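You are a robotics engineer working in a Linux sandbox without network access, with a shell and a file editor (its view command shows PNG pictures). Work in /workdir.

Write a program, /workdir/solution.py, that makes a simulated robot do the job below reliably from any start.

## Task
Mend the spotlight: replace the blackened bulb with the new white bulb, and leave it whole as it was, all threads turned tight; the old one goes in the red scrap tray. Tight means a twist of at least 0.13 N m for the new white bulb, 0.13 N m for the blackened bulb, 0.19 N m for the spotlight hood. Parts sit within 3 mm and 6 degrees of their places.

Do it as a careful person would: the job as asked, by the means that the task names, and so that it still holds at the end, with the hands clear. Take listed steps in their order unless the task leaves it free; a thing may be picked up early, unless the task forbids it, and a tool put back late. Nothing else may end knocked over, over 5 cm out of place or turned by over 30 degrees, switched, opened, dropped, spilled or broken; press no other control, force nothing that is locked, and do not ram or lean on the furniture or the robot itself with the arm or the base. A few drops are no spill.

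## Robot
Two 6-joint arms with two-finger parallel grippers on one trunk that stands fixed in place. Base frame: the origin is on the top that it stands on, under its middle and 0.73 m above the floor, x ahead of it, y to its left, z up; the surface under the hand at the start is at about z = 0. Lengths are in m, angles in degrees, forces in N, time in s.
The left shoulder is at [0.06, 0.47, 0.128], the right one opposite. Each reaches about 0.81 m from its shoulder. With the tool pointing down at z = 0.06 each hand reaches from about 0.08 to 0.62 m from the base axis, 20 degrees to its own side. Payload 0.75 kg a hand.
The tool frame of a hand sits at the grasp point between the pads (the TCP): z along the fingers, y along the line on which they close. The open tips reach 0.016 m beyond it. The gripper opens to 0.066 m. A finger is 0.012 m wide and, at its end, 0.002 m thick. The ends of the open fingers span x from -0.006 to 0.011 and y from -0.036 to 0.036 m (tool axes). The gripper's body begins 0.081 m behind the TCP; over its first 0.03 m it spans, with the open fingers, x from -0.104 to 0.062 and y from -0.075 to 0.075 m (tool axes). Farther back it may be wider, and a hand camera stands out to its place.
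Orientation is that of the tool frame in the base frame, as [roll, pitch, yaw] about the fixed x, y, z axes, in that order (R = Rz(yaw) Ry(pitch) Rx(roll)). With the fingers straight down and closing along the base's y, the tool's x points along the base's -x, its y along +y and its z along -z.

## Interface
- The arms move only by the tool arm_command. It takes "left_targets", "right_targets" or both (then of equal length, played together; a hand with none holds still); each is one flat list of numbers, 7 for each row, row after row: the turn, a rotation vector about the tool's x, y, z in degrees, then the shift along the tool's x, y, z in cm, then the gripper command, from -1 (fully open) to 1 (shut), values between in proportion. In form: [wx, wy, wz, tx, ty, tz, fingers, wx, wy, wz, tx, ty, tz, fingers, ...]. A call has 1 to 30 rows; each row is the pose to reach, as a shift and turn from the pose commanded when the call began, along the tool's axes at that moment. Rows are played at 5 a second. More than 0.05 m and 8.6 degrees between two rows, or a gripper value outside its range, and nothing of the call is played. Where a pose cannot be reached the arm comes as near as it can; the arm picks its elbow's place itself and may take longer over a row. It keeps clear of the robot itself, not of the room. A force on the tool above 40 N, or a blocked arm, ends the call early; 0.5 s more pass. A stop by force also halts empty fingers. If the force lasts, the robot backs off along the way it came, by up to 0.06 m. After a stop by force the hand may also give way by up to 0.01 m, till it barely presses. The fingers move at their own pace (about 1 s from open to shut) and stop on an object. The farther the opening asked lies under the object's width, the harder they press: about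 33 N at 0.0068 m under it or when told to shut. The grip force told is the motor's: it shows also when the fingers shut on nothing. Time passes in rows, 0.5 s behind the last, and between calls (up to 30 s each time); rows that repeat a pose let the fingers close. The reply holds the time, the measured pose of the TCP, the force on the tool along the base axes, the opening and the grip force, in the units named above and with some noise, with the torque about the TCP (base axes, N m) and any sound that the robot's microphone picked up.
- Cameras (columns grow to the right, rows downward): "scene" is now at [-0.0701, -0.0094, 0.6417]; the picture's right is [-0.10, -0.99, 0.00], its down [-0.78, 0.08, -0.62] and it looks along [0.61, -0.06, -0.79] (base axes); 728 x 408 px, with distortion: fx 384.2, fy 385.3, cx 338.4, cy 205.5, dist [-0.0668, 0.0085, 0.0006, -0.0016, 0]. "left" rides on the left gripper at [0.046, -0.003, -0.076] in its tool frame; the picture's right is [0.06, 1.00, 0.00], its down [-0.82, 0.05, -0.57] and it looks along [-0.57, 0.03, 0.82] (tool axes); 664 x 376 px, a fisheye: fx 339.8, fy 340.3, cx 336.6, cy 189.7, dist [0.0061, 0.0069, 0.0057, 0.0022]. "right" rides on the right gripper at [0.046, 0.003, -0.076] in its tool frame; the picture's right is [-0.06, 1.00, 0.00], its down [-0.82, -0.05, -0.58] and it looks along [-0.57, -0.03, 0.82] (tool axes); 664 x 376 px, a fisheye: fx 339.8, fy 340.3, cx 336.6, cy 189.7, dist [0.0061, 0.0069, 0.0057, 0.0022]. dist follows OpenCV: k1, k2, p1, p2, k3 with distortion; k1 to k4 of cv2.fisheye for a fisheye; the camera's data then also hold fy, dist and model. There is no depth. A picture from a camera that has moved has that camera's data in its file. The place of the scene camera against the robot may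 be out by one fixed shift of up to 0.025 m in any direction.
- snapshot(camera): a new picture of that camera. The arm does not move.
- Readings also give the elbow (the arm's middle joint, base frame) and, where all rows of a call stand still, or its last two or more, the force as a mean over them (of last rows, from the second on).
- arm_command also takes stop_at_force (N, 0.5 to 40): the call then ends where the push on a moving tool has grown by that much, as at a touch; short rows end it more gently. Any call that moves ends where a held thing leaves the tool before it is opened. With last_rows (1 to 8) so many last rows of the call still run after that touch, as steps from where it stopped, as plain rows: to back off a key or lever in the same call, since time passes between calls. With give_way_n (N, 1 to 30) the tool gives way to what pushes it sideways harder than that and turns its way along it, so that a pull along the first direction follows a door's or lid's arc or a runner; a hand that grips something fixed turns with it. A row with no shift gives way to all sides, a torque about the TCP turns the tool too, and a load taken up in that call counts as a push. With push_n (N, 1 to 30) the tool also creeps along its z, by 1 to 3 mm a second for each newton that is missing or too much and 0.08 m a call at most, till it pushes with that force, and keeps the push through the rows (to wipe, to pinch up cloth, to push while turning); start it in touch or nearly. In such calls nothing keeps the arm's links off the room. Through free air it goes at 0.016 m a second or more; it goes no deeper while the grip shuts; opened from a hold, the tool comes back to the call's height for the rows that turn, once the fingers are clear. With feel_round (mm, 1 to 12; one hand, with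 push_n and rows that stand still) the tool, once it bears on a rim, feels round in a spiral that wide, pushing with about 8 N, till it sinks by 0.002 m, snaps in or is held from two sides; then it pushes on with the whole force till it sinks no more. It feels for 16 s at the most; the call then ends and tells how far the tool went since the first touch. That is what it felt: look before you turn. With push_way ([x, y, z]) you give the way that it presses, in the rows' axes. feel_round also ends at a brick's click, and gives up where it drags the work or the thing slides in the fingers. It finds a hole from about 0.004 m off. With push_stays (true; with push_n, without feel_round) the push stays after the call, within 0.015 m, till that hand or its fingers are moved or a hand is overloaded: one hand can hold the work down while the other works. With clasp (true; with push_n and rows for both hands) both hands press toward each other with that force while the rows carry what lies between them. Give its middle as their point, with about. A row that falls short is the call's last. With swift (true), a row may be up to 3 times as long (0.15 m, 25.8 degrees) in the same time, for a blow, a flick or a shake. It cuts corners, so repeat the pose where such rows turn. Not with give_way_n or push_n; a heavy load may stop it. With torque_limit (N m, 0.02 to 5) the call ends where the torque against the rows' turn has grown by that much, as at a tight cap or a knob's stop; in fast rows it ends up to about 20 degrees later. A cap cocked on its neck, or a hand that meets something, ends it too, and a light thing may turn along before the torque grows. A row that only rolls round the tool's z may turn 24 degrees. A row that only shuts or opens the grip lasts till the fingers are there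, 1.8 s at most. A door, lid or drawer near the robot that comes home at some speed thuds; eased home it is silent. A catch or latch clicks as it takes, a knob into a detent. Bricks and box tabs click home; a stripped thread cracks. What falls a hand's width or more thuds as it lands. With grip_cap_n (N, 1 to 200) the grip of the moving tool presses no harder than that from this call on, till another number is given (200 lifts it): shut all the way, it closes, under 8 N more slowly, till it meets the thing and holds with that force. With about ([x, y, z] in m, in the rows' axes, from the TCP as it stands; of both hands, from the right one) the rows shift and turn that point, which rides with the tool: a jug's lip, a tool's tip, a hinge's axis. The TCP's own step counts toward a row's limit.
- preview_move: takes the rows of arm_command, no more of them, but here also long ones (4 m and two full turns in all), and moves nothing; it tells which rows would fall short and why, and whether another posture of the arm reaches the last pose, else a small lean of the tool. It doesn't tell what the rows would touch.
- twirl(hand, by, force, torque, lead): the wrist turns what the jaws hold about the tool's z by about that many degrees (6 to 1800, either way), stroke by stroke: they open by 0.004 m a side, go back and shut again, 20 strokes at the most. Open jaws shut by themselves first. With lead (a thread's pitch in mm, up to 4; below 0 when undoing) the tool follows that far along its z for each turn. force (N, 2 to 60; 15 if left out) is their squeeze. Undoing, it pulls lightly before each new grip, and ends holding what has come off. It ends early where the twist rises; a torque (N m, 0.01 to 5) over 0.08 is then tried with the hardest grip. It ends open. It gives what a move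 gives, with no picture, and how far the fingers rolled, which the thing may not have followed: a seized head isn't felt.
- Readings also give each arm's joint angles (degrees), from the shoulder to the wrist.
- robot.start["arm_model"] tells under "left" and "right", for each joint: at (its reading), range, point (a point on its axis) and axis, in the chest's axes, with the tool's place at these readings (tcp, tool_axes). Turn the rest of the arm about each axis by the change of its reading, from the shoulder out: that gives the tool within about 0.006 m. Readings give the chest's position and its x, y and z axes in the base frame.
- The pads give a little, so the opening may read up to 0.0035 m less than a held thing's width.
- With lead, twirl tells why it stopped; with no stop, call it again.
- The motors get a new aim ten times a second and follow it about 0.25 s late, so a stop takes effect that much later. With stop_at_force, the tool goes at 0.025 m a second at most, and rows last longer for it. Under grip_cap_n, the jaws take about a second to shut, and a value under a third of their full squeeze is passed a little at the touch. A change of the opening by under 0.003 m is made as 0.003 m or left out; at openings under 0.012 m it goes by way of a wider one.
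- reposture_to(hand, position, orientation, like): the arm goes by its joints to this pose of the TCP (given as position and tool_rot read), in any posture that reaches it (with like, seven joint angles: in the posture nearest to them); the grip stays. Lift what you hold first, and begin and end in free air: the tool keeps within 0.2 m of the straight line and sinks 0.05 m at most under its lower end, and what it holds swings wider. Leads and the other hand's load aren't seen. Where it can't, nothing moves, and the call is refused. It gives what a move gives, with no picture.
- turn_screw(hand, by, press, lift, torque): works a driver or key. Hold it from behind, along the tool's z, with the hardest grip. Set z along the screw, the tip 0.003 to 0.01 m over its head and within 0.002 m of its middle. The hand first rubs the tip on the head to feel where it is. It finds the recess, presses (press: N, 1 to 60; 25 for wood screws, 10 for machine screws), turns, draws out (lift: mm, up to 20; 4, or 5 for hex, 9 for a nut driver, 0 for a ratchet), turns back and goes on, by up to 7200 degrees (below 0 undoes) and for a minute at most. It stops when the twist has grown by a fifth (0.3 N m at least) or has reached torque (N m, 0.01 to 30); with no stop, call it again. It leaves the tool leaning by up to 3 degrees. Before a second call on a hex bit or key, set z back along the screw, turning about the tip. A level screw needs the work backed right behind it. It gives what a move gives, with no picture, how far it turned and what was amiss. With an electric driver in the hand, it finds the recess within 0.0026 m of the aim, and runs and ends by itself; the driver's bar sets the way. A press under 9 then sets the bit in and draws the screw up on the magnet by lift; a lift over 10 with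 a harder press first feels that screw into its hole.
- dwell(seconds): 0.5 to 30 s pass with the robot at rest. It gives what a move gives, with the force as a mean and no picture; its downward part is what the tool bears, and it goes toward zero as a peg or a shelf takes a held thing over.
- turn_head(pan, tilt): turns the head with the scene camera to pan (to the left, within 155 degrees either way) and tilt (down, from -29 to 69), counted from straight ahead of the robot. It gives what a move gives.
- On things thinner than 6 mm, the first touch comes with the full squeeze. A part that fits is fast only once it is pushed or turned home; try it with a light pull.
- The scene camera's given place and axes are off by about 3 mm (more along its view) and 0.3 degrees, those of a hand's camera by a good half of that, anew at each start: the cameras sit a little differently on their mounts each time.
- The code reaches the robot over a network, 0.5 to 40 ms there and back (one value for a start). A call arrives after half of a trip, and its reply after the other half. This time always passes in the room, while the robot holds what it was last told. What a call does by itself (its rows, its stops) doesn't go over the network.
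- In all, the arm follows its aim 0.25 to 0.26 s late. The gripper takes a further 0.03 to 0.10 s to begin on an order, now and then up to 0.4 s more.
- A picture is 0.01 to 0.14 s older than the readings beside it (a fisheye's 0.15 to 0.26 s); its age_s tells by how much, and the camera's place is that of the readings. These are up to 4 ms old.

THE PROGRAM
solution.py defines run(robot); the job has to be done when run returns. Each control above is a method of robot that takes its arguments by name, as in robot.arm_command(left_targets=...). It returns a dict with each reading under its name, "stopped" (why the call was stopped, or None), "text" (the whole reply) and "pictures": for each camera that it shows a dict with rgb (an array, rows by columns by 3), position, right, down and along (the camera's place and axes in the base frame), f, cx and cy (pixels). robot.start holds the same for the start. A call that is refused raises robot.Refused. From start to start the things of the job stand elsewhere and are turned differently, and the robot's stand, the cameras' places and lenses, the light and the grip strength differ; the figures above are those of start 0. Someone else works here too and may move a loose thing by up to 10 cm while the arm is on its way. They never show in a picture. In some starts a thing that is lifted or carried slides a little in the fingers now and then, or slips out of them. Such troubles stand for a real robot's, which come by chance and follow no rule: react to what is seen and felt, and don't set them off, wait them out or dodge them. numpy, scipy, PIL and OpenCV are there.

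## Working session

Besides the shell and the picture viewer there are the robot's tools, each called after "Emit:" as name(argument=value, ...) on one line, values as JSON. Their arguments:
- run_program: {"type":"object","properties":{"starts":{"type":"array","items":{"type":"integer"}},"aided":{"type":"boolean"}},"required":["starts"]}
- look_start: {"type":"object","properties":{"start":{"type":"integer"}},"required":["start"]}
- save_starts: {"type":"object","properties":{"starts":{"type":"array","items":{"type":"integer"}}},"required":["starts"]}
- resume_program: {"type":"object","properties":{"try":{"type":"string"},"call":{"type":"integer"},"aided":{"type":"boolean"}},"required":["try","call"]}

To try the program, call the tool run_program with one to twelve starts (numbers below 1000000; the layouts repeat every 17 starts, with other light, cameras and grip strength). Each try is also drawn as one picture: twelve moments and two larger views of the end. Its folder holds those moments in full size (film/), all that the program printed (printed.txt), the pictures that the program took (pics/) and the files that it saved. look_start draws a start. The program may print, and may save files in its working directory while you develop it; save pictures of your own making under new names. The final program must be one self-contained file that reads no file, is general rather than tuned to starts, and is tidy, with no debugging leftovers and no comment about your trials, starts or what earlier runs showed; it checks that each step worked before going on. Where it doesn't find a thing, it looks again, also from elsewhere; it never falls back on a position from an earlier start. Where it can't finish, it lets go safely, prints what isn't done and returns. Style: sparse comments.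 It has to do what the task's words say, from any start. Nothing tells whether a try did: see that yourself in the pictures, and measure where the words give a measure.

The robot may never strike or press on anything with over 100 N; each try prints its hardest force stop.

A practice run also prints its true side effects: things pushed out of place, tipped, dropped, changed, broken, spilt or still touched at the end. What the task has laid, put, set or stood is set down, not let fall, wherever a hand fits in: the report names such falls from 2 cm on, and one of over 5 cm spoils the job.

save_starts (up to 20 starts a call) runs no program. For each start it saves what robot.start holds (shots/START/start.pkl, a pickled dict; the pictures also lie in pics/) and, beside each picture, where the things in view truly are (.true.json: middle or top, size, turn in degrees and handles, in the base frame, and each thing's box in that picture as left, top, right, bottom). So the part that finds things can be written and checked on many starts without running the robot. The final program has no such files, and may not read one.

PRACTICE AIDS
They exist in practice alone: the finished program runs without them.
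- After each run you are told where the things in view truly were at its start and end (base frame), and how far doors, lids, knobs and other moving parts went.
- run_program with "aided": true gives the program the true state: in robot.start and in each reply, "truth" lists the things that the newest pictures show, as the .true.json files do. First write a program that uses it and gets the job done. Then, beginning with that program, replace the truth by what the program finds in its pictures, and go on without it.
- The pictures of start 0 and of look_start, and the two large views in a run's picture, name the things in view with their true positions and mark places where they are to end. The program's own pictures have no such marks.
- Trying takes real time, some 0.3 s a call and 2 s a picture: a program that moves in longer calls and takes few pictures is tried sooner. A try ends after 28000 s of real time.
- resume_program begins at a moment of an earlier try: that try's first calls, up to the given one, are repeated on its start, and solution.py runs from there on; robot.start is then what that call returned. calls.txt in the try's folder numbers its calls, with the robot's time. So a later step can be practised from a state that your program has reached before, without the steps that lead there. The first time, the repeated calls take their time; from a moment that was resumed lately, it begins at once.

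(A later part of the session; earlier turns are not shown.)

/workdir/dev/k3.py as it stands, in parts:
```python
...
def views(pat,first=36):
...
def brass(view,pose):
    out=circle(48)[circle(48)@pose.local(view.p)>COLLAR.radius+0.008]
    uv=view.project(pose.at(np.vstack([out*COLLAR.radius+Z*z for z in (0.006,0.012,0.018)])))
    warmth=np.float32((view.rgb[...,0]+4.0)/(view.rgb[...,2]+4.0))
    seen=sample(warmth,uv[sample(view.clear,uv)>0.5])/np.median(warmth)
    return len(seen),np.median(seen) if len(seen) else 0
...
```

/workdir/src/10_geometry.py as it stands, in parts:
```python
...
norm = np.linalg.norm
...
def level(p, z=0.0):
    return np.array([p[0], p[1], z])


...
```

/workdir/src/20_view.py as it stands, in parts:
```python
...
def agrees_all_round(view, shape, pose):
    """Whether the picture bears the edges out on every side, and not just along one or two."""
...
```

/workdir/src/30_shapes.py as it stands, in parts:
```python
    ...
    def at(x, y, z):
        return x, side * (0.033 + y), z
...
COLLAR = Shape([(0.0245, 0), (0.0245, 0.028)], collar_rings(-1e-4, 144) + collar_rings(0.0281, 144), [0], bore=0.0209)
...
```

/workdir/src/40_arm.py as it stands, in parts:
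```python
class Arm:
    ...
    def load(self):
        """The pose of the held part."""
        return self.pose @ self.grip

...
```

```bash
cd /workdir; cat src/30_shapes.py
```

```text
def finger_edges(side):
    def at(x, y, z):
        return x, side * (0.033 + y), z
    return np.vstack([line(at(0.0079, 0.0023, 0.0176), at(0.0145, 0.0163, -0.015), X, 1, 16),
                      line(at(0.007, 0, 0.0157), at(-0.0003, 0, 0.0157), Z, 1, 12),
                      line(at(-0.0013, 0, 0.0157), at(-0.0065, 0, -0.015), -X, 1, 16)])


def finger_hull(side, opening):
    tip = np.array([[0.0085, 0, 0.016], [0.0085, 0.003, 0.016], [-0.0013, 0, 0.016], [-0.0013, 0.003, 0.016]])
    root = np.array([[0.026, 0, -0.07], [0.026, 0.04, -0.07], [-0.017, 0, -0.07], [-0.017, 0.04, -0.07]])
    points = np.linspace(tip, root, 30).reshape(-1, 3)
    return (points + Y * opening / 2) * [1, side, 1]


def rectangle(x0, x1, half, z, sign, side):
    corners = np.array([[x0, -half, z], [x1, -half, z], [x1, half, z], [x0, half, z], [x0, -half, z]])
    return np.vstack([line(a, b, np.cross(unit(b - a), Z) - 0.2 * Z, sign, 40, side)
                      for a, b in zip(corners, corners[1:])])


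def hood_rings(z, count=48):
    top = z + 0.051
    band = [ring(0.0291, z + up, sign, count=count, across=Z) for up, sign in ((0.03975, 1), (0.01985, -1))]
    return [ring(0.029, top, 0, count=min(count, 96)), ring(0.0204, top, 0), ring(0.0183, top - 0.0019, 0, -1), *band]


def glass_rings(top):
    return [ring(0.0165, top, -1, 1), ring(0.0165, top - 0.0038, -1, -1)]


def rim_rings(radius, z):
    """An edge that darkens outward on its near side and brightens on its far side."""
    return [ring(radius, z, -1, 1), ring(radius, z, 1, -1)]


def lens_rings(top):
    return [*rim_rings(0.0245, top), *rim_rings(0.0165, top), ring(0.0165, top - 0.0038, -1, -1)]


def collar_rings(z, count=48):
    return [ring(0.0245, z, 0, count=count), ring(0.0208, z, 0, count=count)]


def bulb_shape(sign):
    """A bulb whose cap is brighter (1) or darker (-1) than what is around it, and so looks larger or smaller."""
    r = 0.0193 + 0.0002 * sign
    profile = [(0.003, 0.002), (0.0066, 0.0044), (0.0066, 0.019), (0.0068, 0.022), (0.0091, 0.0297), (r, 0.0447),
               (r, 0.0496), (r, 0.0576), (0.0122, 0.0622), (0, 0.064)]
    marks = [ring(r, 0.0496, sign, count=120, across=Z), ring(r, 0.0574, 0, count=40, across=Z)]
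    return Shape(profile, marks, [None, 0, None, 0, 0, 0, -sign, -sign, -sign])


def lamp_with(shape, z):
    """The lamp with its uppermost part at that height."""
    if shape is HOOD:
        return Shape([(0.029, 0.01), (0.029, z + HOOD.height)], PLATE + hood_rings(z) + glass_rings(LENS_TOP))
    if shape in (COLLAR, LENS, LENS_ON_COLLAR):
        top = z + shape.height
        rings = collar_rings(top, 96) if shape is COLLAR else lens_rings(top)
        return Shape(BARREL + [(shape.radius, top)], PLATE + rings + [ring(0.0291, 0.0572, 0)])
    marks = shape.marks + np.eye(11)[2] * z
    head = shape.profile[6:] + [0, z]
    return Shape(BARREL + [(shape.radius, NECK_TOP - 0.0004), *head], PLATE + [NECK[:432:3], marks[:120:2]],
                 [None] * 5 + shape.outline[6:])


NECK_TOP, LENS_TOP = 0.068, 0.107
HOOD_SEAT, HOOD_PITCH = 0.060, 0.0015
BULB_SEAT, BULB_PITCH = 0.026, 0.00282
TURNS = 3

FINGERS = Shape([(0, 0), (0, 0.01)], [finger_edges(1), finger_edges(-1)])
PLATE = [rectangle(-0.0502, 0.14, 0.08, 0.009, 1, -1), rectangle(-0.0502, 0.14, 0.08, 0.009, -1, 1),
         ring(0.0363, 0.0237, 0, count=40, centre=(0.082, 0))]
BARREL = [(0.029, 0.01), (0.029, 0.057), (0.025, 0.058), (0.025, NECK_TOP - 0.0005)]
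NECK = np.vstack([ring(r, z, sign, count=144) for r, z, sign in
                  ((0.0291, 0.0572, 0), (0.0252, 0.0675, 0), (0.0218, 0.0678, 1), (0.021, 0.067, 1))])
OPEN_LAMP = Shape(BARREL, PLATE + [NECK])
HOOD = Shape([(0.029, 0), (0.029, 0.051)],
             hood_rings(0, 180) + [ring(0.029, -1e-4, 0, count=96), ring(0.0264, -1e-4, 0)], [0])
COLLAR = Shape([(0.0245, 0), (0.0245, 0.028)], collar_rings(-1e-4, 144) + collar_rings(0.0281, 144), [0], bore=0.0209)
UPTURNED_LENS = Shape([(0.0245, 0), (0.0245, 0.011), (0.0198, 0.0111), (0.0187, 0.017)],
                      [ring(0.0246, 0, -1, across=Z), *rim_rings(0.0245, 0.011), ring(0.0198, 0.0112, 1, count=96),
                       ring(0.0187, 0.017, -1, count=96), *rim_rings(0.0165, 0.017), ring(0.0165, 0.0073, -1, -1)],
                      [0, None, None])
LENS = Shape([(0.0187, 0), (0.0198, 0.0059), (0.0245, 0.006), (0.0245, 0.017)],
             lens_rings(0.017) + [ring(0.0246, 0.006, -1, across=Z)], [None, None, 0], underside=UPTURNED_LENS)
LENS_ON_COLLAR = Shape([(0.0245, 0), (0.0245, 0.039)],
                       lens_rings(0.039) + [ring(0.0245, 0.028, -1, across=Z)] + collar_rings(-1e-4), [0])
NEW_BULB, OLD_BULB, SHADED_BULB = bulb_shape(1), bulb_shape(-1), bulb_shape(0)
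HOLDER = Shape([(0.02, 0.008), (0.02, 0.03)], [ring(0.02, 0.03, -1), ring(0.0075, 0.03, 1, count=16)])
WHOLE_LAMP = lamp_with(HOOD, HOOD_SEAT)
LAMP_BASE = Shape([(0.03, 0.01), (0.03, 0.116)], PLATE)


class Solid(namedtuple('Solid', 'x y half_x half_y radius height')):
    """An upright block with rounded corners."""

    def distance(self, points):
        out = np.abs(points[..., :2] - self[:2]) - self[2:4]
        beside = norm(np.maximum(out, 0), axis=-1) + np.minimum(out.max(-1), 0) - self.radius
        above = points[..., 2] - self.height
        return np.where((beside > 0) & (above > 0), np.hypot(beside, above), np.maximum(beside, above))

    def hull(self):
        rim = circle(24) * self.radius + np.sign(circle(24)) * level(self[2:4]) + level(self)
        return np.vstack([rim, rim + Z * self.height])


PLATE_SOLID = Solid(0.045, 0, 0.095, 0.08, 0, 0.009)
FOOT_SOLIDS = [Solid(0.082, 0, 0, 0, 0.037, 0.024), Solid(0.082, 0, 0.01, 0.065, 0, 0.032),
               Solid(0.055, 0, 0.027, 0, 0.008, 0.046)]
BOARD_SOLID, RING_SOLID = Solid(0, 0, 0, 0, 0.064, 0.008), Solid(0, 0, 0, 0, 0.02, 0.03)
TRAY_FLOOR = Solid(0, 0, 0.07, 0.06, 0, 0.004)
TRAY_WALLS = [wall for side in (1, -1) for wall in (Solid(side * 0.068, 0, 0, 0.058, 0.002, 0.03),
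                                                    Solid(0, side * 0.058, 0.068, 0, 0.002, 0.03))]


def box_points(x0, x1, half, z0, z1):
    return np.stack(np.meshgrid(np.linspace(x0, x1, 9), np.linspace(-half, half, 7), np.linspace(z0, z1, 4)),
                    -1).reshape(-1, 3)


HAND = np.vstack([box_points(-0.04, 0.04, 0.077, -0.075, -0.15), box_points(-0.106, 0.064, 0.035, -0.075, -0.12),
                  box_points(-0.05, 0.05, 0.05, -0.15, -0.27)])


class Part:
    """A round part of the lamp. waist is where along its axis it is gripped, seat its height when it is home.

    rests are the tilts at which it is sought and laid on the table, each with the height of the waist."""

    STRAIGHT_HOLD, SLANT_HOLD = (0.001, 0, 0.0105), (0.003, 0, 0.002)

    def __init__(self, name, shape, waist, seat, squeeze, pitch=0.0, twist=0.0, tilts=(0,)):
        self.name, self.shape, self.shape_in_hand, self.waist, self.seat = name, shape, shape, waist, seat
        self.squeeze, self.pitch, self.twist = squeeze, pitch, twist
        self.threshold = seat + TURNS * pitch
        self.opening = min(2 * shape.radius + 0.012, 0.066)
        self.rests = [(tilt, {0: waist, 90: shape.radius, 180: shape.height - waist}[tilt]) for tilt in tilts]
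        self.pose, self.proud = None, 0.0
        self.maybe_at, self.not_at, self.missed_along = [], [], []

    def grip(self, lean=0.0):
        """Its pose in the tool frame, with its lower end leaning toward the camera."""
        R = turn(Y * lean) @ np.diag([1.0, -1.0, -1.0])
        return Pose((self.SLANT_HOLD if lean % 180 else self.STRAIGHT_HOLD) - self.waist * R[:, 2], R)

    def all_grips(self):
        """Each grip with its merit: first those in which it can be stood up, last the one by its two ends."""
        by_ends = Pose(np.array([0.003, self.shape.height / 2, self.shape.radius + 0.007]), turn(X * 90))
        return [*((self.grip(lean), -abs(lean) / 50) for lean in (0, 38, 45, 52, -38)),
                *((self.grip(lean), -4) for lean in (90, -90, 142, -128, -135, -142)),
                (self.grip(180), -6), (by_ends, -6), (by_ends.turned(turn(Z * 180), 0.003 * X), -6)]

    def width_in(self, grip):
        return self.shape.height if abs(grip.axis[1]) > 0.7 else 2 * self.shape.radius

    def stands_on_table(self, tilt):
        return self.pose is not None and self.pose.p[2] < 0.014 and angle(self.pose.axis, Z) < tilt

    def shows_whole(self, grip):
        return True

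    def resting(self, p, tilt, height):
        return [leaning(level(p, height), self.waist, yaw, tilt) for yaw in range(0, 360, 15 if tilt % 180 else 360)]

    def likely_poses(self, p):
        return [pose for rest in self.rests for pose in self.resting(p, *rest)]

    def solid(self):
        half = self.shape.height / 2
        top = self.pose.at(self.shape.hulls())[..., 2].max()
        return (standing(level(self.pose.at(Z * half)), yaw_of(self.pose.axis)),
                Solid(0, 0, 0.7 * half * norm(self.pose.axis[:2]), 0, self.shape.radius, top))


class Ring(Part):
    """A short part. To keep clear of the table, slanting fingers hold it with their very tips."""

    def grip(self, lean=0.0):
        grip = super().grip(lean)
        return grip if abs(lean) in (0, 90) else Pose((0.004, 0, 0.012) - self.shape.height / 2 * grip.axis, grip.R)


class Bulb(Part):
    SLANT_HOLD = (0.003, 0, 0.0105)

    def __init__(self, name, shape):
        super().__init__(name, shape, 0.051, BULB_SEAT, 28, BULB_PITCH, 0.32)
        self.shape_in_hand, self.rests = SHADED_BULB, [(74, 0.02), (54, 0.032)]

    def all_grips(self):
        leans = (0, 38, 45, 52, 65, 80, 95, 128, 135, 142)
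        return [(self.grip(side * lean), -lean / 30) for side in (1, -1) for lean in leans]

    def shows_whole(self, grip):
        """Whether the hand's camera sees the screw base past the head."""
        return grip.p[0] > 0.015

    def likely_poses(self, p):
        return [pose for rest in ((74, 0.02), (74, 0.028), (85, 0.02), (0, 0.059)) for pose in self.resting(p, *rest)]
```

```bash
cd /workdir; cat dev/sum.sh dev/part.sh; cat dev/endstate.py; ls runs | grep ^047; cd dev; python endstate.py 047
```

```text
#!/bin/bash
# sum.sh RUN [pattern]
for d in /workdir/runs/$1_start*; do echo "== $(basename $d)"; grep -E "TROUBLE|CRASH|END${2:+|$2}" $d/log.txt | cut -c1-${3:-230}; done
#!/bin/bash
# part.sh RUN_startS from to [pattern] [n]
awk -v a=$2 -v b=$3 '{c=substr($1,2)+0; if (c>=a && c<=b) print}' /workdir/runs/$1/log.txt | grep -E "${4:-INJECT|on lamp|inspect|pick|spot|held|TROUBLE|sight|shut}" | awk '!/spot .*-inf/' | sed 's/-inf /. /g' | cut -c1-140 | head -${5:-22}
"""endstate.py RUN : last seen truth of the parts in aided dev runs"""
from lib import *
for d in sorted(glob.glob(f'/workdir/runs/{sys.argv[1]}_start*')):
    T={}
    for n,kw,r in load(d):
        for t in r.get('truth',[]): T[t['name']]=t
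    print(os.path.basename(d),' | '.join(f"{k.split()[0][:5]} z{T[k]['centre'][2]} t{T[k].get('tilt',0)}" for k in ('spotlight hood','frosted lens','reflector collar','new white bulb','blackened bulb') if k in T))
047_start411
047_start413
047_start415
047_start417
047_start419
047_start420
047_start421
047_start422
047_start423
047_start424
047_start411 spotl z0.026 t0 | frost z0.033 t52 | refle z0.021 t162 | new z0.023 t73 | black z0.058 t0
047_start413 spotl z0.086 t0 | frost z0.099 t0 | refle z0.082 t0 | new z0.058 t0 | black z0.019 t73
047_start415 spotl z0.026 t0 | frost z0.009 t180 | refle z0.026 t0 | new z0.023 t73 | black z0.058 t0
047_start417 spotl z0.086 t0 | frost z0.099 t0 | refle z0.082 t0 | new z0.058 t0 | black z0.019 t73
047_start419 spotl z0.026 t0 | frost z0.009 t180 | refle z0.014 t0 | new z0.023 t73 | black z0.058 t0
047_start420 spotl z0.026 t0 | frost z0.009 t180 | refle z0.014 t180 | new z0.019 t62 | black z0.058 t0
047_start421 spotl z0.086 t0 | frost z0.099 t0 | refle z0.082 t0 | new z0.058 t0 | black z0.019 t73
047_start422 spotl z0.086 t0 | frost z0.099 t0 | refle z0.082 t180 | new z0.058 t0 | black z0.019 t73
047_start423 spotl z0.026 t0 | frost z0.009 t0 | refle z0.023 t25 | new z0.058 t0 | black z0.019 t73
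047_start424 spotl z0.086 t0 | frost z0.099 t0 | refle z0.082 t180 | new z0.058 t0 | black z0.019 t73
```

```bash
cd /workdir; grep -nE "INJECT|TROUBLE" runs/047_start420/log.txt | cut -c1-220; echo; dev/part.sh 047_start420 100 400 "INJECT|on lamp|inspect|pick|held|TROUBLE|sight|shut|touch" 50
```

```text
86:c128 p15 t166 INJECT drop True [ 0.015 -0.015  0.17 ] 6.621
87:c131 p15 t172 TROUBLE take off the lens and collar drop set_aside:1487 fetch:1452 take_off:1356 _losing_lift:1700
99:c150 p19 t199 TROUBLE take off the lens and collar the lens has come off its collar set_aside:1485 find:1160 inspect:1129 part_optics:1182
113:c173 p23 t238 TROUBLE take off the lens and collar the right arm was stopped: stopped in row 9 (right hand): the force on the tool passed its limit at 41 N (the readings are from after the stop); the commanded pose i
121:c185 p25 t259 TROUBLE take off the lens and collar the lens cannot be taken set_aside:1487 fetch:1462
135:c207 p29 t299 TROUBLE take off the lens and collar the right arm was stopped: stopped in row 9 (right hand): the force on the tool passed its limit at 46 N (the readings are from after the stop); the commanded pose i
143:c219 p31 t320 TROUBLE take off the lens and collar the lens cannot be taken set_aside:1487 fetch:1462
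157:c241 p35 t359 TROUBLE take off the lens and collar the right arm was stopped: stopped in row 8 (right hand): the force on the tool passed its limit at 52 N (the readings are from after the stop); the commanded pose i
165:c253 p37 t380 TROUBLE take off the lens and collar the lens cannot be taken set_aside:1487 fetch:1462

c104 p12 t140 touch [-0.5  2.4 -9.5]
c111 p13 t148 inspect hood 0.7868 [ 0.35  -0.052  0.023] 85.08 0.2103
c125 p15 t162 shut lens on its collar 0.0479 [-0.6 -1.   1. ] [-0.   0.3 -2.4]
c128 p15 t166 INJECT drop True [ 0.015 -0.015  0.17 ] 6.621
c131 p15 t172 TROUBLE take off the lens and collar drop set_aside:1487 fetch:1452 take_off:1356 _losing_lift:1700
c141 p17 t189 on lamp [lens on its collar] [0.7506 0.5153 0.2483]
c145 p18 t195 inspect lens on its collar 0.3626 [ 0.263 -0.237  0.022] -132.7 4.323
c150 p19 t199 inspect lens on its collar 0.649 [ 0.269 -0.235 -0.   ] 174 1.706
c150 p19 t199 TROUBLE take off the lens and collar the lens has come off its collar set_aside:1485 find:1160 inspect:1129 part_optics:1182
c160 p21 t216 on lamp [collar lens] [0.7741 0.48 0.519 0.2639]
c164 p22 t222 inspect lens 0.8435 [ 0.268 -0.236 -0.02 ] 31.99 179.2
c164 p22 t222 pick lens right 0 [-inf]
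c164 p22 t222 pick lens right -142 [. . . . . . . . . . . . . . . . . . . . . . . . -4.217 -4.903 . -inf]
c170 p23 t233 sight lens 0.6048 [ 265.3 -236.4    8.5] [-2.5 -0.2 -8.8] 180
c173 p23 t238 TROUBLE take off the lens and collar the right arm was stopped: stopped in row 9 (right hand): the force on the tool passed it
c185 p25 t259 on lamp [collar] [0.7421 0.4642 0.516]
c185 p25 t259 pick lens right 0 [-inf]
c185 p25 t259 pick lens left 0 [. . . . . . . . . . . . . . . . . . . . . . . . . . . -inf]
c185 p25 t259 TROUBLE take off the lens and collar the lens cannot be taken set_aside:1487 fetch:1462
c194 p27 t277 on lamp [collar lens] [0.7319 0.4624 0.5043 0.3648 0.2398]
c198 p28 t283 inspect lens 0.7458 [ 0.268 -0.236 -0.02 ] 12.02 179.5
c198 p28 t283 pick lens right 0 [-inf]
c198 p28 t283 pick lens right -142 [. . . . . . . . . . . . . . . . . . . . . . . . -4.22 -4.913 . -inf]
c204 p29 t295 sight lens 0.5756 [ 265.2 -236.9    8.4] [-2.9 -0.6 -8.9] 180
c207 p29 t299 TROUBLE take off the lens and collar the right arm was stopped: stopped in row 9 (right hand): the force on the tool passed it
c219 p31 t320 on lamp [collar] [0.764 0.4936 0.5257]
c219 p31 t320 pick lens right 0 [-inf]
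c219 p31 t320 pick lens left 0 [. . . . . . . . . . . . . . . . . . . . . . . . . . . -inf]
c219 p31 t320 TROUBLE take off the lens and collar the lens cannot be taken set_aside:1487 fetch:1462
c228 p33 t338 on lamp [collar lens] [0.7705 0.4822 0.5274 0.5339 0.253]
c232 p34 t344 inspect lens 0.7983 [ 0.273 -0.238 -0.019] 4.584 179.2
c232 p34 t344 pick lens right 0 [-inf]
c232 p34 t344 pick lens right -142 [. . . . . . . . . . . . . . . . . . . . . . . -4.677 -4.231 -4.921 . -inf]
c238 p35 t356 sight lens 0.5888 [ 270.1 -237.9    8.4] [-2.7 -0.3 -8.9] 180
c241 p35 t359 TROUBLE take off the lens and collar the right arm was stopped: stopped in row 8 (right hand): the force on the tool passed it
c253 p37 t380 on lamp [collar] [0.7526 0.4841 0.5068]
c253 p37 t380 pick lens right 0 [-inf]
c253 p37 t380 pick lens left 0 [. . . . . . . . . . . . . . . . . . . . . . . . . . . -inf]
c253 p37 t380 TROUBLE take off the lens and collar the lens cannot be taken set_aside:1487 fetch:1462
c262 p39 t398 on lamp [collar lens] [0.7665 0.4916 0.5406 0.4611 0.2369]
```

```bash
cd /workdir; sed -n 100,122p runs/047_start420/log.txt | cut -c1-400; cd dev; python fits.py 047_start420:22 047_start420:23 cols=2 scale=1; cat lib.py | head -40
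```

```text
c157 p20 t210 best_of [0.79 0.43 0.39]
c157 p20 t210 tray [0.142 0.129]
c157 p20 t210 best_of [0.98 0.17]
c157 p20 t210 survey [ 0.141 -0.149  0.   ] 25.52 [0.25  0.105 0.   ] [ 0.257 -0.307 -0.001]
c160 p21 t216 on lamp [collar lens] [0.7741 0.48 0.519 0.2639]
c164 p22 t222 inspect lens 0.8435 [ 0.268 -0.236 -0.02 ] 31.99 179.2
c164 p22 t222 holder 0.9473 [ 1.9 -7.2 -0.9]
c164 p22 t222 pick lens right 0 [-inf]
c164 p22 t222 pick lens right -142 [-inf -inf -inf -inf -inf -inf -inf -inf -inf -inf -inf -inf -inf -inf -inf -inf -inf -inf -inf -inf -inf -inf -inf -inf -4.217 -4.903 -inf -inf]
c170 p23 t233 sight lens 0.6048 [ 265.3 -236.4    8.5] [-2.5 -0.2 -8.8] 180
c171 p23 t234   settle [ 2.  -1.3 -0.3] [-0.009 -0.528 -0.635] [-0.9 -2.5  1. ]
c172 p23 t235   settle [-0.901  0.673 -0.04 ] [0.026 0.295 0.252] [-1.  -2.3 -0.1]
c173 p23 t238 REPLY stopped in row 9 (right hand): the force on the tool passed its limit at 41 N (the readings are from after the stop); the commanded pose is now the measured one []
c173 p23 t238 TROUBLE take off the lens and collar the right arm was stopped: stopped in row 9 (right hand): the force on the tool passed its limit at 41 N (the readings are from after the stop); the commanded pose is now the measured one set_aside:1487 fetch:1455 pick_up:1418 grasp:1317 close_in:1300 move:833
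c182 p24 t253 best_of [0.79 0.42 0.38]
c182 p24 t253 tray [0.142 0.129]
c182 p24 t253 best_of [0.98 0.22 0.01]
c182 p24 t253 survey [ 0.141 -0.149  0.   ] 25.5 [0.25  0.105 0.   ] [ 0.259 -0.315  0.   ]
c185 p25 t259 on lamp [collar] [0.7421 0.4642 0.516]
c185 p25 t259 pick lens right 0 [-inf]
c185 p25 t259 pick lens left 0 [-inf -inf -inf -inf -inf -inf -inf -inf -inf -inf -inf -inf -inf -inf -inf -inf -inf -inf -inf -inf -inf -inf -inf -inf -inf -inf -inf -inf]
c185 p25 t259 TROUBLE take off the lens and collar the lens cannot be taken set_aside:1487 fetch:1462
c191 p26 t271 best_of [0.8 0.43 0.37]
import sys; sys.path.insert(0,'/workdir/dev')
from tools import *
import time, copy
for _f in sorted(glob.glob('/workdir/src/*.py')): exec(compile(open(_f).read(),_f,'exec'))
from scipy.optimize import least_squares
LAY=pickle.load(open('/workdir/dev/layouts.pkl','rb'))
def rpy(a): return Rotation.from_euler('xyz',a,degrees=True).as_matrix()
def load(d):
    import zlib
    if not os.path.isdir(d): d=f'/workdir/runs/{d}'
    return pickle.loads(zlib.decompress(open(d+'/log.pkz','rb').read())) if os.path.exists(d+'/log.pkz') else pickle.load(open(d+'/log.pkl','rb'))
def shots(run):
    """views of a run with .side,.tool(read pose),.width,.truth,.call"""
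    d=f'/workdir/runs/{run}'
    if not os.path.isdir(d): d=glob.glob(d+'*')[0]
    L=load(d)
    fs=sorted([f for f in glob.glob(d+'/pics/*.png') if not os.path.basename(f).startswith('000')],key=lambda f:int(os.path.basename(f).split('_')[0]))
    out=[];last=L[0][2];k=0
    for i,(n,kw,r) in enumerate(L):
        if n=='snapshot':
            if k>=len(fs): break
            v=View(loadpic(fs[k])); v.file=fs[k]; k+=1; s=v.side=kw['camera']; v.call=i; v.truth={t['name']:t for t in r.get('truth',[])}; v.notes=r.get('notes',[]); v.reply=last
            if s!='scene': v.tool=Pose(np.array(last[s+'_position']),rpy(last[s+'_tool_rot'])); v.width=last[s+'_gripper_width']
            out.append(v)
        elif 'left_position' in r: last=r
    return out
def show(v,items,scale=2,crop=None):
    sets=[]
    good=[];bad=[]
    for shape,pose in items:
        P,uv,n,s=trace(v,shape,pose); o,g=v.edge_offsets(uv,n,s,2); vis=sample(v.clear,uv)>.5; g=(g>.4)&(np.abs(o)<1)
        good+=list(uv[vis&g]); bad+=list(uv[vis&~g])
    img=(v.rgb*(0.7+0.3*v.clear[...,None])+[0,0,40]*(1-v.clear[...,None])).astype(np.uint8)
    return dots(v,[bad,good],scale,crop,img)
ID=Pose(np.zeros(3),np.eye(3))
def mount_of(v):
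    w=copy.copy(v); w.p,w.R=v.tool.inverse()@Pose(v.p,v.R)
    f,sc=locate(w,FINGERS,[ID],0.006,(0.003,0.2))
    return f.inverse()@Pose(w.p,w.R)
def start_mounts(s):
```

View /workdir/pics/a.png

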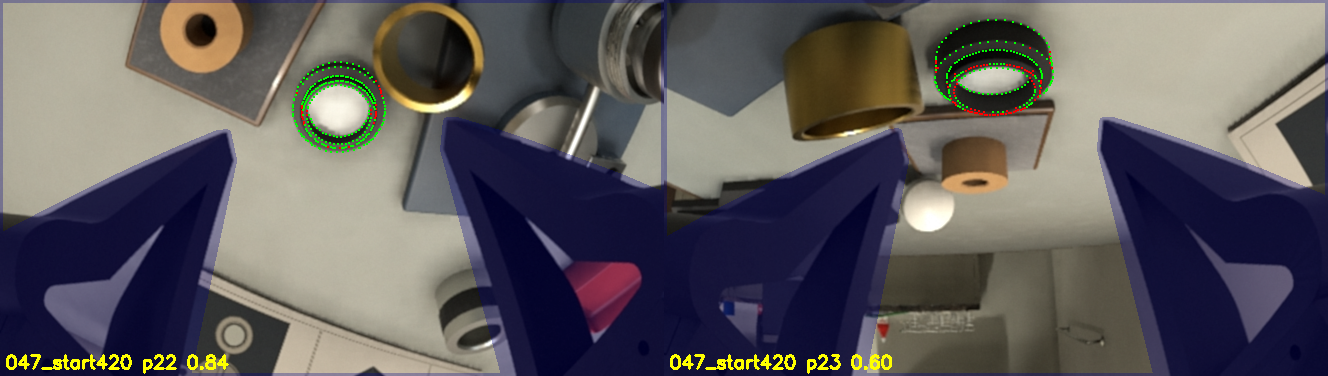

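```bash
cd /workdir; grep -nE "INJECT|TROUBLE" runs/047_start423/log.txt | cut -c1-170; echo; dev/part.sh 047_start423 130 700 "inspect|pick|sight|shut" 60 | cut -c1-110
```

```text
74:c119 p16 t164 INJECT drop True [-0.022 -0.067  0.172] 12.56
75:c122 p16 t168 TROUBLE take off the lens and collar drop set_aside:1487 fetch:1452 take_off:1356 _losing_lift:1700
93:c145 p21 t213 TROUBLE take off the lens and collar the lens has come off its collar set_aside:1485 find:1160 inspect:1129 part_optics:1182
127:c239 p40 t355 TROUBLE take off the lens and collar the collar is not in sight set_aside:1485 find:1165
158:c321 p56 t487 TROUBLE take off the lens and collar the collar is not in sight set_aside:1485 find:1165
191:c413 p74 t628 TROUBLE take off the lens and collar the collar is not in sight set_aside:1485 find:1165
222:c495 p90 t758 TROUBLE take off the lens and collar the collar is not in sight set_aside:1485 find:1165
361:c711 p118 t1070 TROUBLE put the collar and lens back the right arm was stopped: stopped in row 8 (right hand): the force on the tool passed its limit at 50 N (the rea
368:c719 p119 t1082 TROUBLE put the collar and lens back the collar cannot be taken mount:1585 slip_over:1594 fetch:1462
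397:c791 p133 t1204 TROUBLE put the collar and lens back the collar cannot be taken mount:1585 slip_over:1594 fetch:1462
431:c892 p152 t1369 TROUBLE put the collar and lens back the collar is not where it was mount:1585 slip_over:1594 fetch:1455 pick_up:1418 grasp:1317 close_in:1295 sight_l
462:c979 p168 t1513 TROUBLE put the collar and lens back the collar cannot be taken mount:1585 slip_over:1594 fetch:1462
491:c1054 p182 t1641 TROUBLE put the collar and lens back the collar cannot be taken mount:1585 slip_over:1594 fetch:1462
521:c1132 p197 t1774 TROUBLE put the collar and lens back the collar cannot be taken mount:1585 slip_over:1594 fetch:1462
552:c1217 p213 t1912 TROUBLE put the collar and lens back the collar cannot be taken mount:1585 slip_over:1594 fetch:1462

c140 p20 t208 inspect lens on its collar 0.3234 [ 0.105 -0.179  0.035] -68.06 6.833
c145 p21 t213 inspect lens on its collar 0.7172 [ 0.114 -0.174  0.009] -18.77 1.541
c145 p21 t213 TROUBLE take off the lens and collar the lens has come off its collar set_aside:1485 find:1160 i
c159 p24 t238 inspect lens 0.8203 [ 0.114 -0.174  0.03 ] 155.6 0.4229
c164 p25 t244 inspect collar 0.3582 [ 0.104 -0.197  0.005] -90.8 88.38
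c169 p26 t249 inspect collar 0.4742 [ 0.112 -0.176  0.019] -129.2 12.89
c174 p27 t255 inspect collar 0.3409 [ 0.124 -0.201  0.04 ] -60.56 90.27
c179 p28 t260 inspect collar 0.4137 [ 0.104 -0.163  0.012] 90.36 94.43
c184 p29 t266 inspect collar 0.6057 [ 0.206 -0.138  0.061] -74.98 93.65
c189 p30 t272 inspect collar 0.5308 [ 0.22  -0.093  0.031] 105.6 88.4
c198 p32 t304 inspect collar 0.5778 [0.253 0.039 0.047] -163.1 106.6
c203 p33 t309 inspect collar 0.5375 [0.263 0.06  0.02 ] 105.7 100.4
c209 p34 t321 inspect collar 0.6596 [ 0.294 -0.107  0.036] -74.91 89.09
c214 p35 t326 inspect collar 0.6105 [ 0.288 -0.072  0.039] 105.6 91.12
c219 p36 t333 inspect collar 0.401 [ 0.144 -0.026  0.034] 21.32 84.71
c224 p37 t338 inspect collar 0.4913 [ 0.145 -0.027  0.041] 17.7 90.83
c229 p38 t344 inspect collar 0.5398 [ 0.262 -0.119  0.03 ] -74.9 94.2
c234 p39 t349 inspect collar 0.5392 [ 0.263 -0.118  0.031] -74.93 92.91
c239 p40 t355 inspect collar 0.4623 [ 0.493 -0.208  0.027] -94.35 101.1
c239 p40 t355 TROUBLE take off the lens and collar the collar is not in sight set_aside:1485 find:1165
c254 p43 t382 inspect collar 0.326 [ 0.135 -0.189  0.022] -55.47 84.43
c259 p44 t387 inspect collar 0.4801 [ 0.113 -0.175  0.019] -123.4 10.45
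c264 p45 t392 inspect collar 0.3761 [ 0.125 -0.199  0.042] -55.61 87.78
c269 p46 t398 inspect collar 0.393 [ 0.103 -0.164  0.014] 93.64 94.54
c274 p47 t403 inspect collar 0.615 [ 0.206 -0.138  0.062] -74.88 93.57
c279 p48 t408 inspect collar 0.5394 [ 0.219 -0.093  0.033] 105.3 87.99
c288 p50 t438 inspect collar 0.6463 [ 0.294 -0.107  0.038] -74.88 88.81
c293 p51 t443 inspect collar 0.6349 [ 0.289 -0.071  0.037] 105.5 91.51
c300 p52 t456 inspect collar 0.4499 [0.297 0.042 0.027] 16.13 75.07
c305 p53 t461 inspect collar 0.5672 [0.262 0.061 0.025] 106 99.83
c311 p54 t474 inspect collar 0.4233 [ 0.109 -0.037  0.033] -166.3 94.34
c316 p55 t480 inspect collar 0.4839 [ 0.146 -0.028  0.042] 17.78 90.72
c321 p56 t487 inspect collar 0.4782 [ 0.493 -0.211  0.038] -94.12 101.3
c321 p56 t487 TROUBLE take off the lens and collar the collar is not in sight set_aside:1485 find:1165
c336 p59 t513 inspect collar 0.3116 [ 0.115 -0.16   0.018] 123.1 96.27
c341 p60 t518 inspect collar 0.4836 [ 0.112 -0.175  0.019] -123.9 11.05
c346 p61 t524 inspect collar 0.3294 [ 0.113 -0.156  0.019] 122.9 90.27
c351 p62 t529 inspect collar 0.3743 [ 0.104 -0.2    0.016] -87.86 86.32
c356 p63 t536 inspect collar 0.4451 [-0.012 -0.105  0.03 ] 110.1 4.704
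c361 p64 t541 inspect collar 0.5235 [-0.009 -0.108  0.028] 161.9 6.797
c372 p66 t576 inspect collar 0.4565 [0.296 0.04  0.032] 16.15 75.03
c377 p67 t581 inspect collar 0.6144 [0.269 0.057 0.   ] 105.9 99.4
c383 p68 t593 inspect collar 0.6444 [ 0.294 -0.107  0.037] -74.83 89.36
c388 p69 t598 inspect collar 0.6317 [ 0.298 -0.106  0.038] -74.75 88.96
c393 p70 t604 inspect collar 0.5378 [ 0.262 -0.119  0.029] -75.18 94.64
c398 p71 t609 inspect collar 0.5672 [ 0.263 -0.118  0.032] -74.73 92.65
c403 p72 t615 inspect collar 0.419 [ 0.111 -0.042  0.034] -163.5 93.95
c408 p73 t620 inspect collar 0.4779 [ 0.129 -0.091  0.052] -163.3 100.6
c413 p74 t628 inspect collar 0.4597 [ 0.493 -0.208  0.025] -94.11 101.7
c413 p74 t628 TROUBLE take off the lens and collar the collar is not in sight set_aside:1485 find:1165
c428 p77 t654 inspect collar 0.4791 [ 0.112 -0.179  0.018] -111.4 34.37
c433 p78 t659 inspect collar 0.3626 [ 0.104 -0.163  0.011] 91.54 92.09
c438 p79 t665 inspect collar 0.3548 [ 0.123 -0.201  0.04 ] -62.71 89.92
c443 p80 t670 inspect collar 0.3862 [ 0.103 -0.164  0.013] 92.91 94.12
c448 p81 t676 inspect collar 0.5222 [ 0.209 -0.136  0.045] -74.97 93.81
c453 p82 t681 inspect collar 0.5418 [ 0.216 -0.094  0.039] 105.4 88.42
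c462 p84 t710 inspect collar 0.6662 [ 0.294 -0.107  0.037] -74.9 88.84
c467 p85 t715 inspect collar 0.68 [ 0.292 -0.108  0.053] -74.81 88.9
c474 p86 t728 inspect collar 0.453 [0.293 0.045 0.039] 16.15 74.77
c479 p87 t734 inspect collar 0.5609 [0.261 0.062 0.028] 106 99.91
```

```bash
cd /workdir/dev; python fits.py 047_start423:21 047_start423:24 047_start423:26 047_start423:118 047_start415:30 047_start411:30 cols=2 scale=1; cd ..; dev/part.sh 047_start423 495 720 "inspect|pick|sight|shut|TROUBLE" 30 | cut -c1-110; dev/part.sh 047_start415 120 300 "inspect|pick|sight|shut|TROUBLE" 14 | cut -c1-150
```

```text
c495 p90 t758 inspect collar 0.4707 [ 0.466 -0.177  0.023] 176.6 88.25
c495 p90 t758 TROUBLE take off the lens and collar the collar is not in sight set_aside:1485 find:1165
c510 p93 t785 inspect collar 0.3363 [ 0.11  -0.178  0.022] 46.64 17.67
c515 p94 t790 inspect collar 0.4629 [ 0.113 -0.176  0.02 ] -123 10.73
c520 p95 t796 inspect collar 0.3418 [ 0.125 -0.2    0.042] -56.33 88.23
c525 p96 t801 inspect collar 0.3765 [ 0.104 -0.199  0.014] -89.4 86.16
c530 p97 t808 inspect collar 0.4525 [-0.009 -0.108  0.034] 140.6 8.547
c536 p98 t818 inspect collar 0.5789 [ 0.011 -0.109  0.024] 29.3 5.391
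c551 p100 t845 shut blackened bulb 0.0375 [-0.5  5.1  0.5] [-0.934 -0.037  0.234]
c562 p101 t861 shut blackened bulb 0.0373 [ 0.5 -1.3  3.4] [ 0.318  0.202 -0.332]
c571 p102 t874 shut blackened bulb 0.0375 [ 1.6 -3.5  0. ] [-0.561 -0.064 -0.907]
c580 p103 t887 shut blackened bulb 0.0377 [-0.1 -2.5  0.1] [0.44  0.434 0.213]
c610 p106 t936 pick new bulb right 42 [. . . . . . . 0.9145 0.5939 0.2761]
c614 p107 t946 sight new bulb 0.7787 [ 227.7 -292.7    4.5] [ 0.3 -2.   0.9] 62.45
c618 p108 t951 sight new bulb 0.7306 [ 227.2 -292.3    5.1] [-0.549  0.392  0.533] 62.49
c621 p108 t954 shut new bulb 0.0373 [ 0.7 -0.1 -0.3] [-0.317 -0.192  0.014]
c660 p113 t1000 shut new bulb 0.0373 [1.6 4.4 0.5] [-0.3  0.  -1.1]
c670 p114 t1013 shut new bulb 0.0377 [0.2 0.  0.1] [ 0.167 -0.104  0.976]
c679 p115 t1027 shut new bulb 0.0373 [ 0.5  3.1 -0.3] [-0.538 -0.326 -0.186]
c686 p116 t1041 shut new bulb 0.0377 [0.1 0.1 2.4] [ 0.672 -0.262 -0.043]
c700 p117 t1056 pick collar right 0 [-0.1029 2.201]
c706 p118 t1063 sight collar 0.4195 [   2.3 -123.6    4. ] [ -5.9 -12.7   1.7] 0.01005
c711 p118 t1070 TROUBLE put the collar and lens back the right arm was stopped: stopped in row 8 (right hand):
c719 p119 t1082 pick collar left 0 [. -inf]
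c719 p119 t1082 pick collar left 0 [. . . . . . . . . . . . . . . . . . . . . . . . . . . -inf]
c719 p119 t1082 TROUBLE put the collar and lens back the collar cannot be taken mount:1585 slip_over:1594 fetc
c134 p18 t201 inspect lens on its collar 0.3013 [0.147 0.007 0.015] 120 3.558
c139 p19 t206 inspect lens on its collar 0.3877 [ 0.148 -0.003 -0.009] -91.26 12.04
c144 p20 t212 inspect lens on its collar 0.1902 [0.214 0.137 0.034] 59.23 11.36
c149 p21 t216 inspect lens on its collar 0.1788 [0.224 0.135 0.039] 134.2 6.065
c158 p23 t235 inspect lens on its collar 0.3824 [ 0.416 -0.091  0.024] -147.5 12.87
c163 p24 t240 inspect lens on its collar 0.6321 [ 0.42  -0.089  0.003] -141.4 1.764
c163 p24 t240 TROUBLE take off the lens and collar the lens has come off its collar set_aside:1485 find:1160 inspect:1129 part_optics:1182
c179 p27 t273 inspect lens 0.7922 [ 0.42  -0.088 -0.015] 66.35 179
c179 p27 t273 pick lens left 0 [-inf]
c179 p27 t273 pick lens left 0 [. . . . . . . . . . . . . . . . . . . . . . . . . . . -inf]
c179 p27 t273 TROUBLE take off the lens and collar the lens cannot be taken set_aside:1487 fetch:1462
c194 p30 t306 inspect lens 0.7603 [ 0.42  -0.087 -0.015] 17.26 179.4
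c194 p30 t306 pick lens left 0 [-inf]
c194 p30 t306 pick lens left 0 [. . . . . . . . . . . . . . . . . . . . . . . . . . . -inf]
```

View /workdir/pics/a.png

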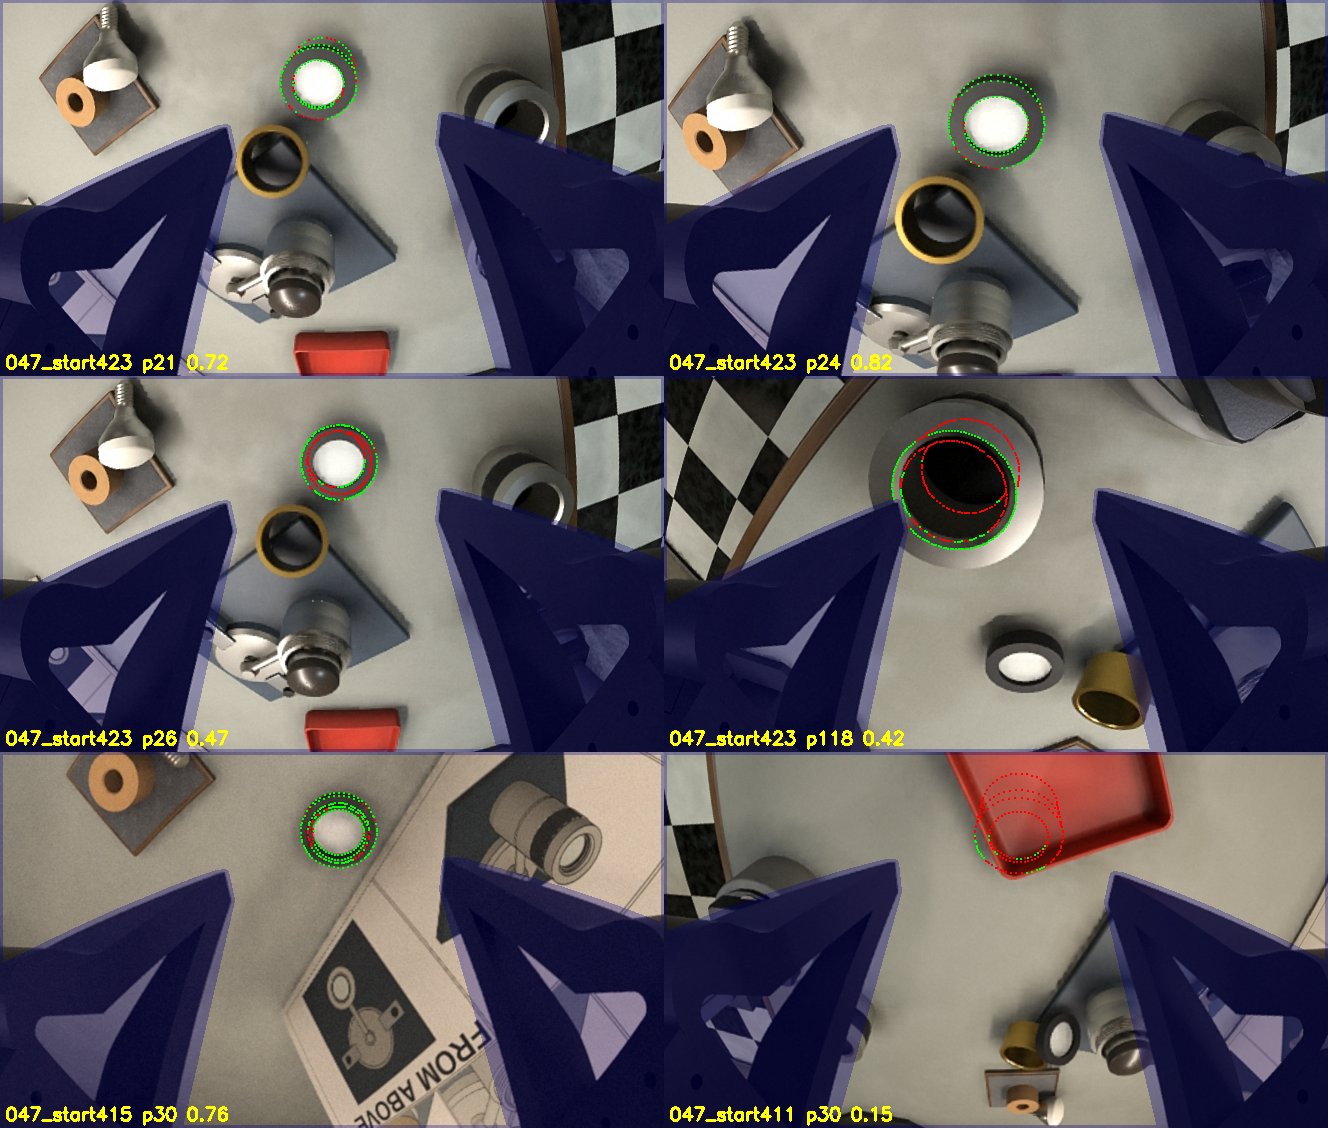

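```bash
cd /workdir; cat dev/k3.py; cat dev/ed.py; grep -n "def mark" -A8 dev/rec.py; grep -n "def agrees_all_round" -A14 src/20_view.py
```

```text
from lib import *
def views(pat,first=36):
    for d in sorted(glob.glob('/workdir/runs/0[3-9]*_start*')):
        run=os.path.basename(d)
        if int(run[:3])<first or not os.path.exists(d+'/log.pkz'): continue
        L=load(run); fs=sorted([f for f in glob.glob(d+'/pics/*.png') if int(os.path.basename(f).split('_')[0])>0],key=lambda f:int(os.path.basename(f).split('_')[0]))
        for l in open(d+'/log.txt'):
            if pat in l:
                c=int(l.split()[0][1:]); pic=int(l.split()[1][1:]); notes=L[c][2]['notes']; n=dict(notes[::-1])
                v=View(loadpic(fs[pic])); v.p,v.R=n['view']['p'],n['view']['R']; v.clear=np.float32(np.unpackbits(n['fit']['clear'])[:v.tone.size].reshape(v.tone.shape))
                yield run,pic,v,Pose(*n['fit']['pose']),n['fit']['score']
def brass(view,pose):
    out=circle(48)[circle(48)@pose.local(view.p)>COLLAR.radius+0.008]
    uv=view.project(pose.at(np.vstack([out*COLLAR.radius+Z*z for z in (0.006,0.012,0.018)])))
    warmth=np.float32((view.rgb[...,0]+4.0)/(view.rgb[...,2]+4.0))
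    seen=sample(warmth,uv[sample(view.clear,uv)>0.5])/np.median(warmth)
    return len(seen),np.median(seen) if len(seen) else 0
if __name__=='__main__':
    R=sorted((brass(v,p)[::-1],run,pic) for run,pic,v,p,s in views('held lens on',37))
    print(len(R),min(r[0][1] for r in R))
    for r in R[:9]+R[-1:]: print('%.2f %d'%r[0],*r[1:])
def sub(p,a,b,new):
    p='/workdir/src/'+p; s=open(p).read(); assert s.count(a)==1,(a,s.count(a)); i=s.index(a); j=s.index(b,i+1) if b else len(s); open(p,'w').write(s[:i]+new+s[j:])
def rep(p,a,b):
    p='/workdir/src/'+p; s=open(p).read(); assert s.count(a)==1,(a,s.count(a)); open(p,'w').write(s.replace(a,b))
G,V,S,U,A,J='10_geometry.py','20_view.py','30_shapes.py','35_survey.py','40_arm.py','50_job.py'
27:def mark(view, shape, pose, score):
28-    _REC.note('fit', shape=_NAMES.get(id(shape)) or ("OPEN_LAMP" if isinstance(shape, Shape) else None) or f'lamp_with({_NAMES[id(shape[0])]},{float(shape[1])})', pose=tuple(pose), score=score, clear=np.packbits(view.clear > 0.5))
29-
30-
31-def where(e):
32-    return ' '.join(f'{f.name}:{f.lineno}' for f in traceback.extract_tb(e.__traceback__)[1:])
33-
34-
35-def truth():
203:def agrees_all_round(view, shape, pose):
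204-    """Whether the picture bears the edges out on every side, and not just along one or two."""
205-    _, uv, normal, sign = trace(view, shape, pose)
206-    shown = sample(view.clear, uv) > 0.5
207-    offset, clarity = view.edge_offsets(uv[shown], normal[shown], sign[shown], 2)
208-    halves = (uv[shown] - uv[shown].mean(0)) @ circle(12)[:, :2].T > 0
209-    return np.all((clarity * np.exp(-0.5 * offset ** 2)) @ halves > 0.33 * halves.sum(0))
210-
211-
212-def polish(view, shape, fit, slack, rounds=3):
213-    """Try the fit again from poses around it, to get off a wrong edge."""
214-    for _ in range(rounds):
215-        pose, score = fit
216-        top = pose.at(Z * shape.height)
217-        seeds = [pose.turned(turn(by * way), top) for by in (6, 13) for way in circle(5) @ pose.R.T]
```

```bash
cd /workdir/dev; cat > k5.py <<'E'
from k3 import *
T={}
rows=[]
for run,pic,v,p,s in views('inspect collar',45):
    if s<0.5: continue
    if run not in T: T={run:[(i,t) for i,(n,kw,r) in enumerate(load(run)) for t in r.get('truth',[]) if t['name']=='reflector collar']}; calls=[i for i,(n,_,_) in enumerate(load(run)) if n=='snapshot']
    if not T[run]: continue
    t=min(T[run],key=lambda x:abs(x[0]-calls[pic]))[1]
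    d=norm(level(np.array(t['centre'])-p.at(Z*0.014)))
    rows.append((d<0.02,brass(v,p)[1],brass(v,p)[0],bool(agrees_all_round(v,COLLAR,p)),round(s,2),run[:3]+run[9:],pic))
rows.sort()
print('true');[print('  %.2f'%r[1],*r[2:]) for r in rows if r[0]]
print('false, all round');[print('  %.2f'%r[1],*r[2:]) for r in rows if not r[0] and r[3]]
print(sum(not r[0] for r in rows))
E
python k5.py
```

```text
true
  1.46 54 True 0.55 046413 51
  1.48 57 False 0.51 046413 54
  1.49 54 True 0.52 046413 34
  1.50 48 True 0.75 046408 46
  1.51 51 True 0.76 046417 33
  1.54 54 True 0.54 046413 37
  1.60 48 True 0.73 047424 54
  1.62 54 True 0.53 047413 30
  1.64 54 True 0.54 047413 25
  1.69 57 True 0.52 047413 27
  2.15 63 True 0.69 047422 47
  2.27 63 True 0.62 046415 47
  2.27 63 True 0.6 047424 27
  2.34 63 True 0.72 047424 31
  2.37 63 True 0.6 046415 35
  2.37 63 True 0.65 047422 43
  2.40 63 True 0.76 046415 41
  2.45 63 True 0.78 046415 53
false, all round
  0.00 0 True 0.55 046411 43
  0.00 0 True 0.6 046411 50
  0.00 0 True 0.64 046411 69
  0.00 0 True 0.68 046411 51
  0.87 60 True 0.56 047423 144
  0.87 60 True 0.52 047423 140
  0.87 57 True 0.53 047423 124
  0.88 60 True 0.51 047423 173
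  0.88 57 True 0.5 047423 159
  0.88 60 True 0.52 047423 204
  0.89 57 True 0.52 047423 189
  0.92 57 True 0.58 047423 98
  0.97 48 True 0.59 046411 70
  0.97 24 True 0.58 046411 36
  0.98 18 True 0.62 046411 42
  1.56 48 True 0.67 047422 74
92
```

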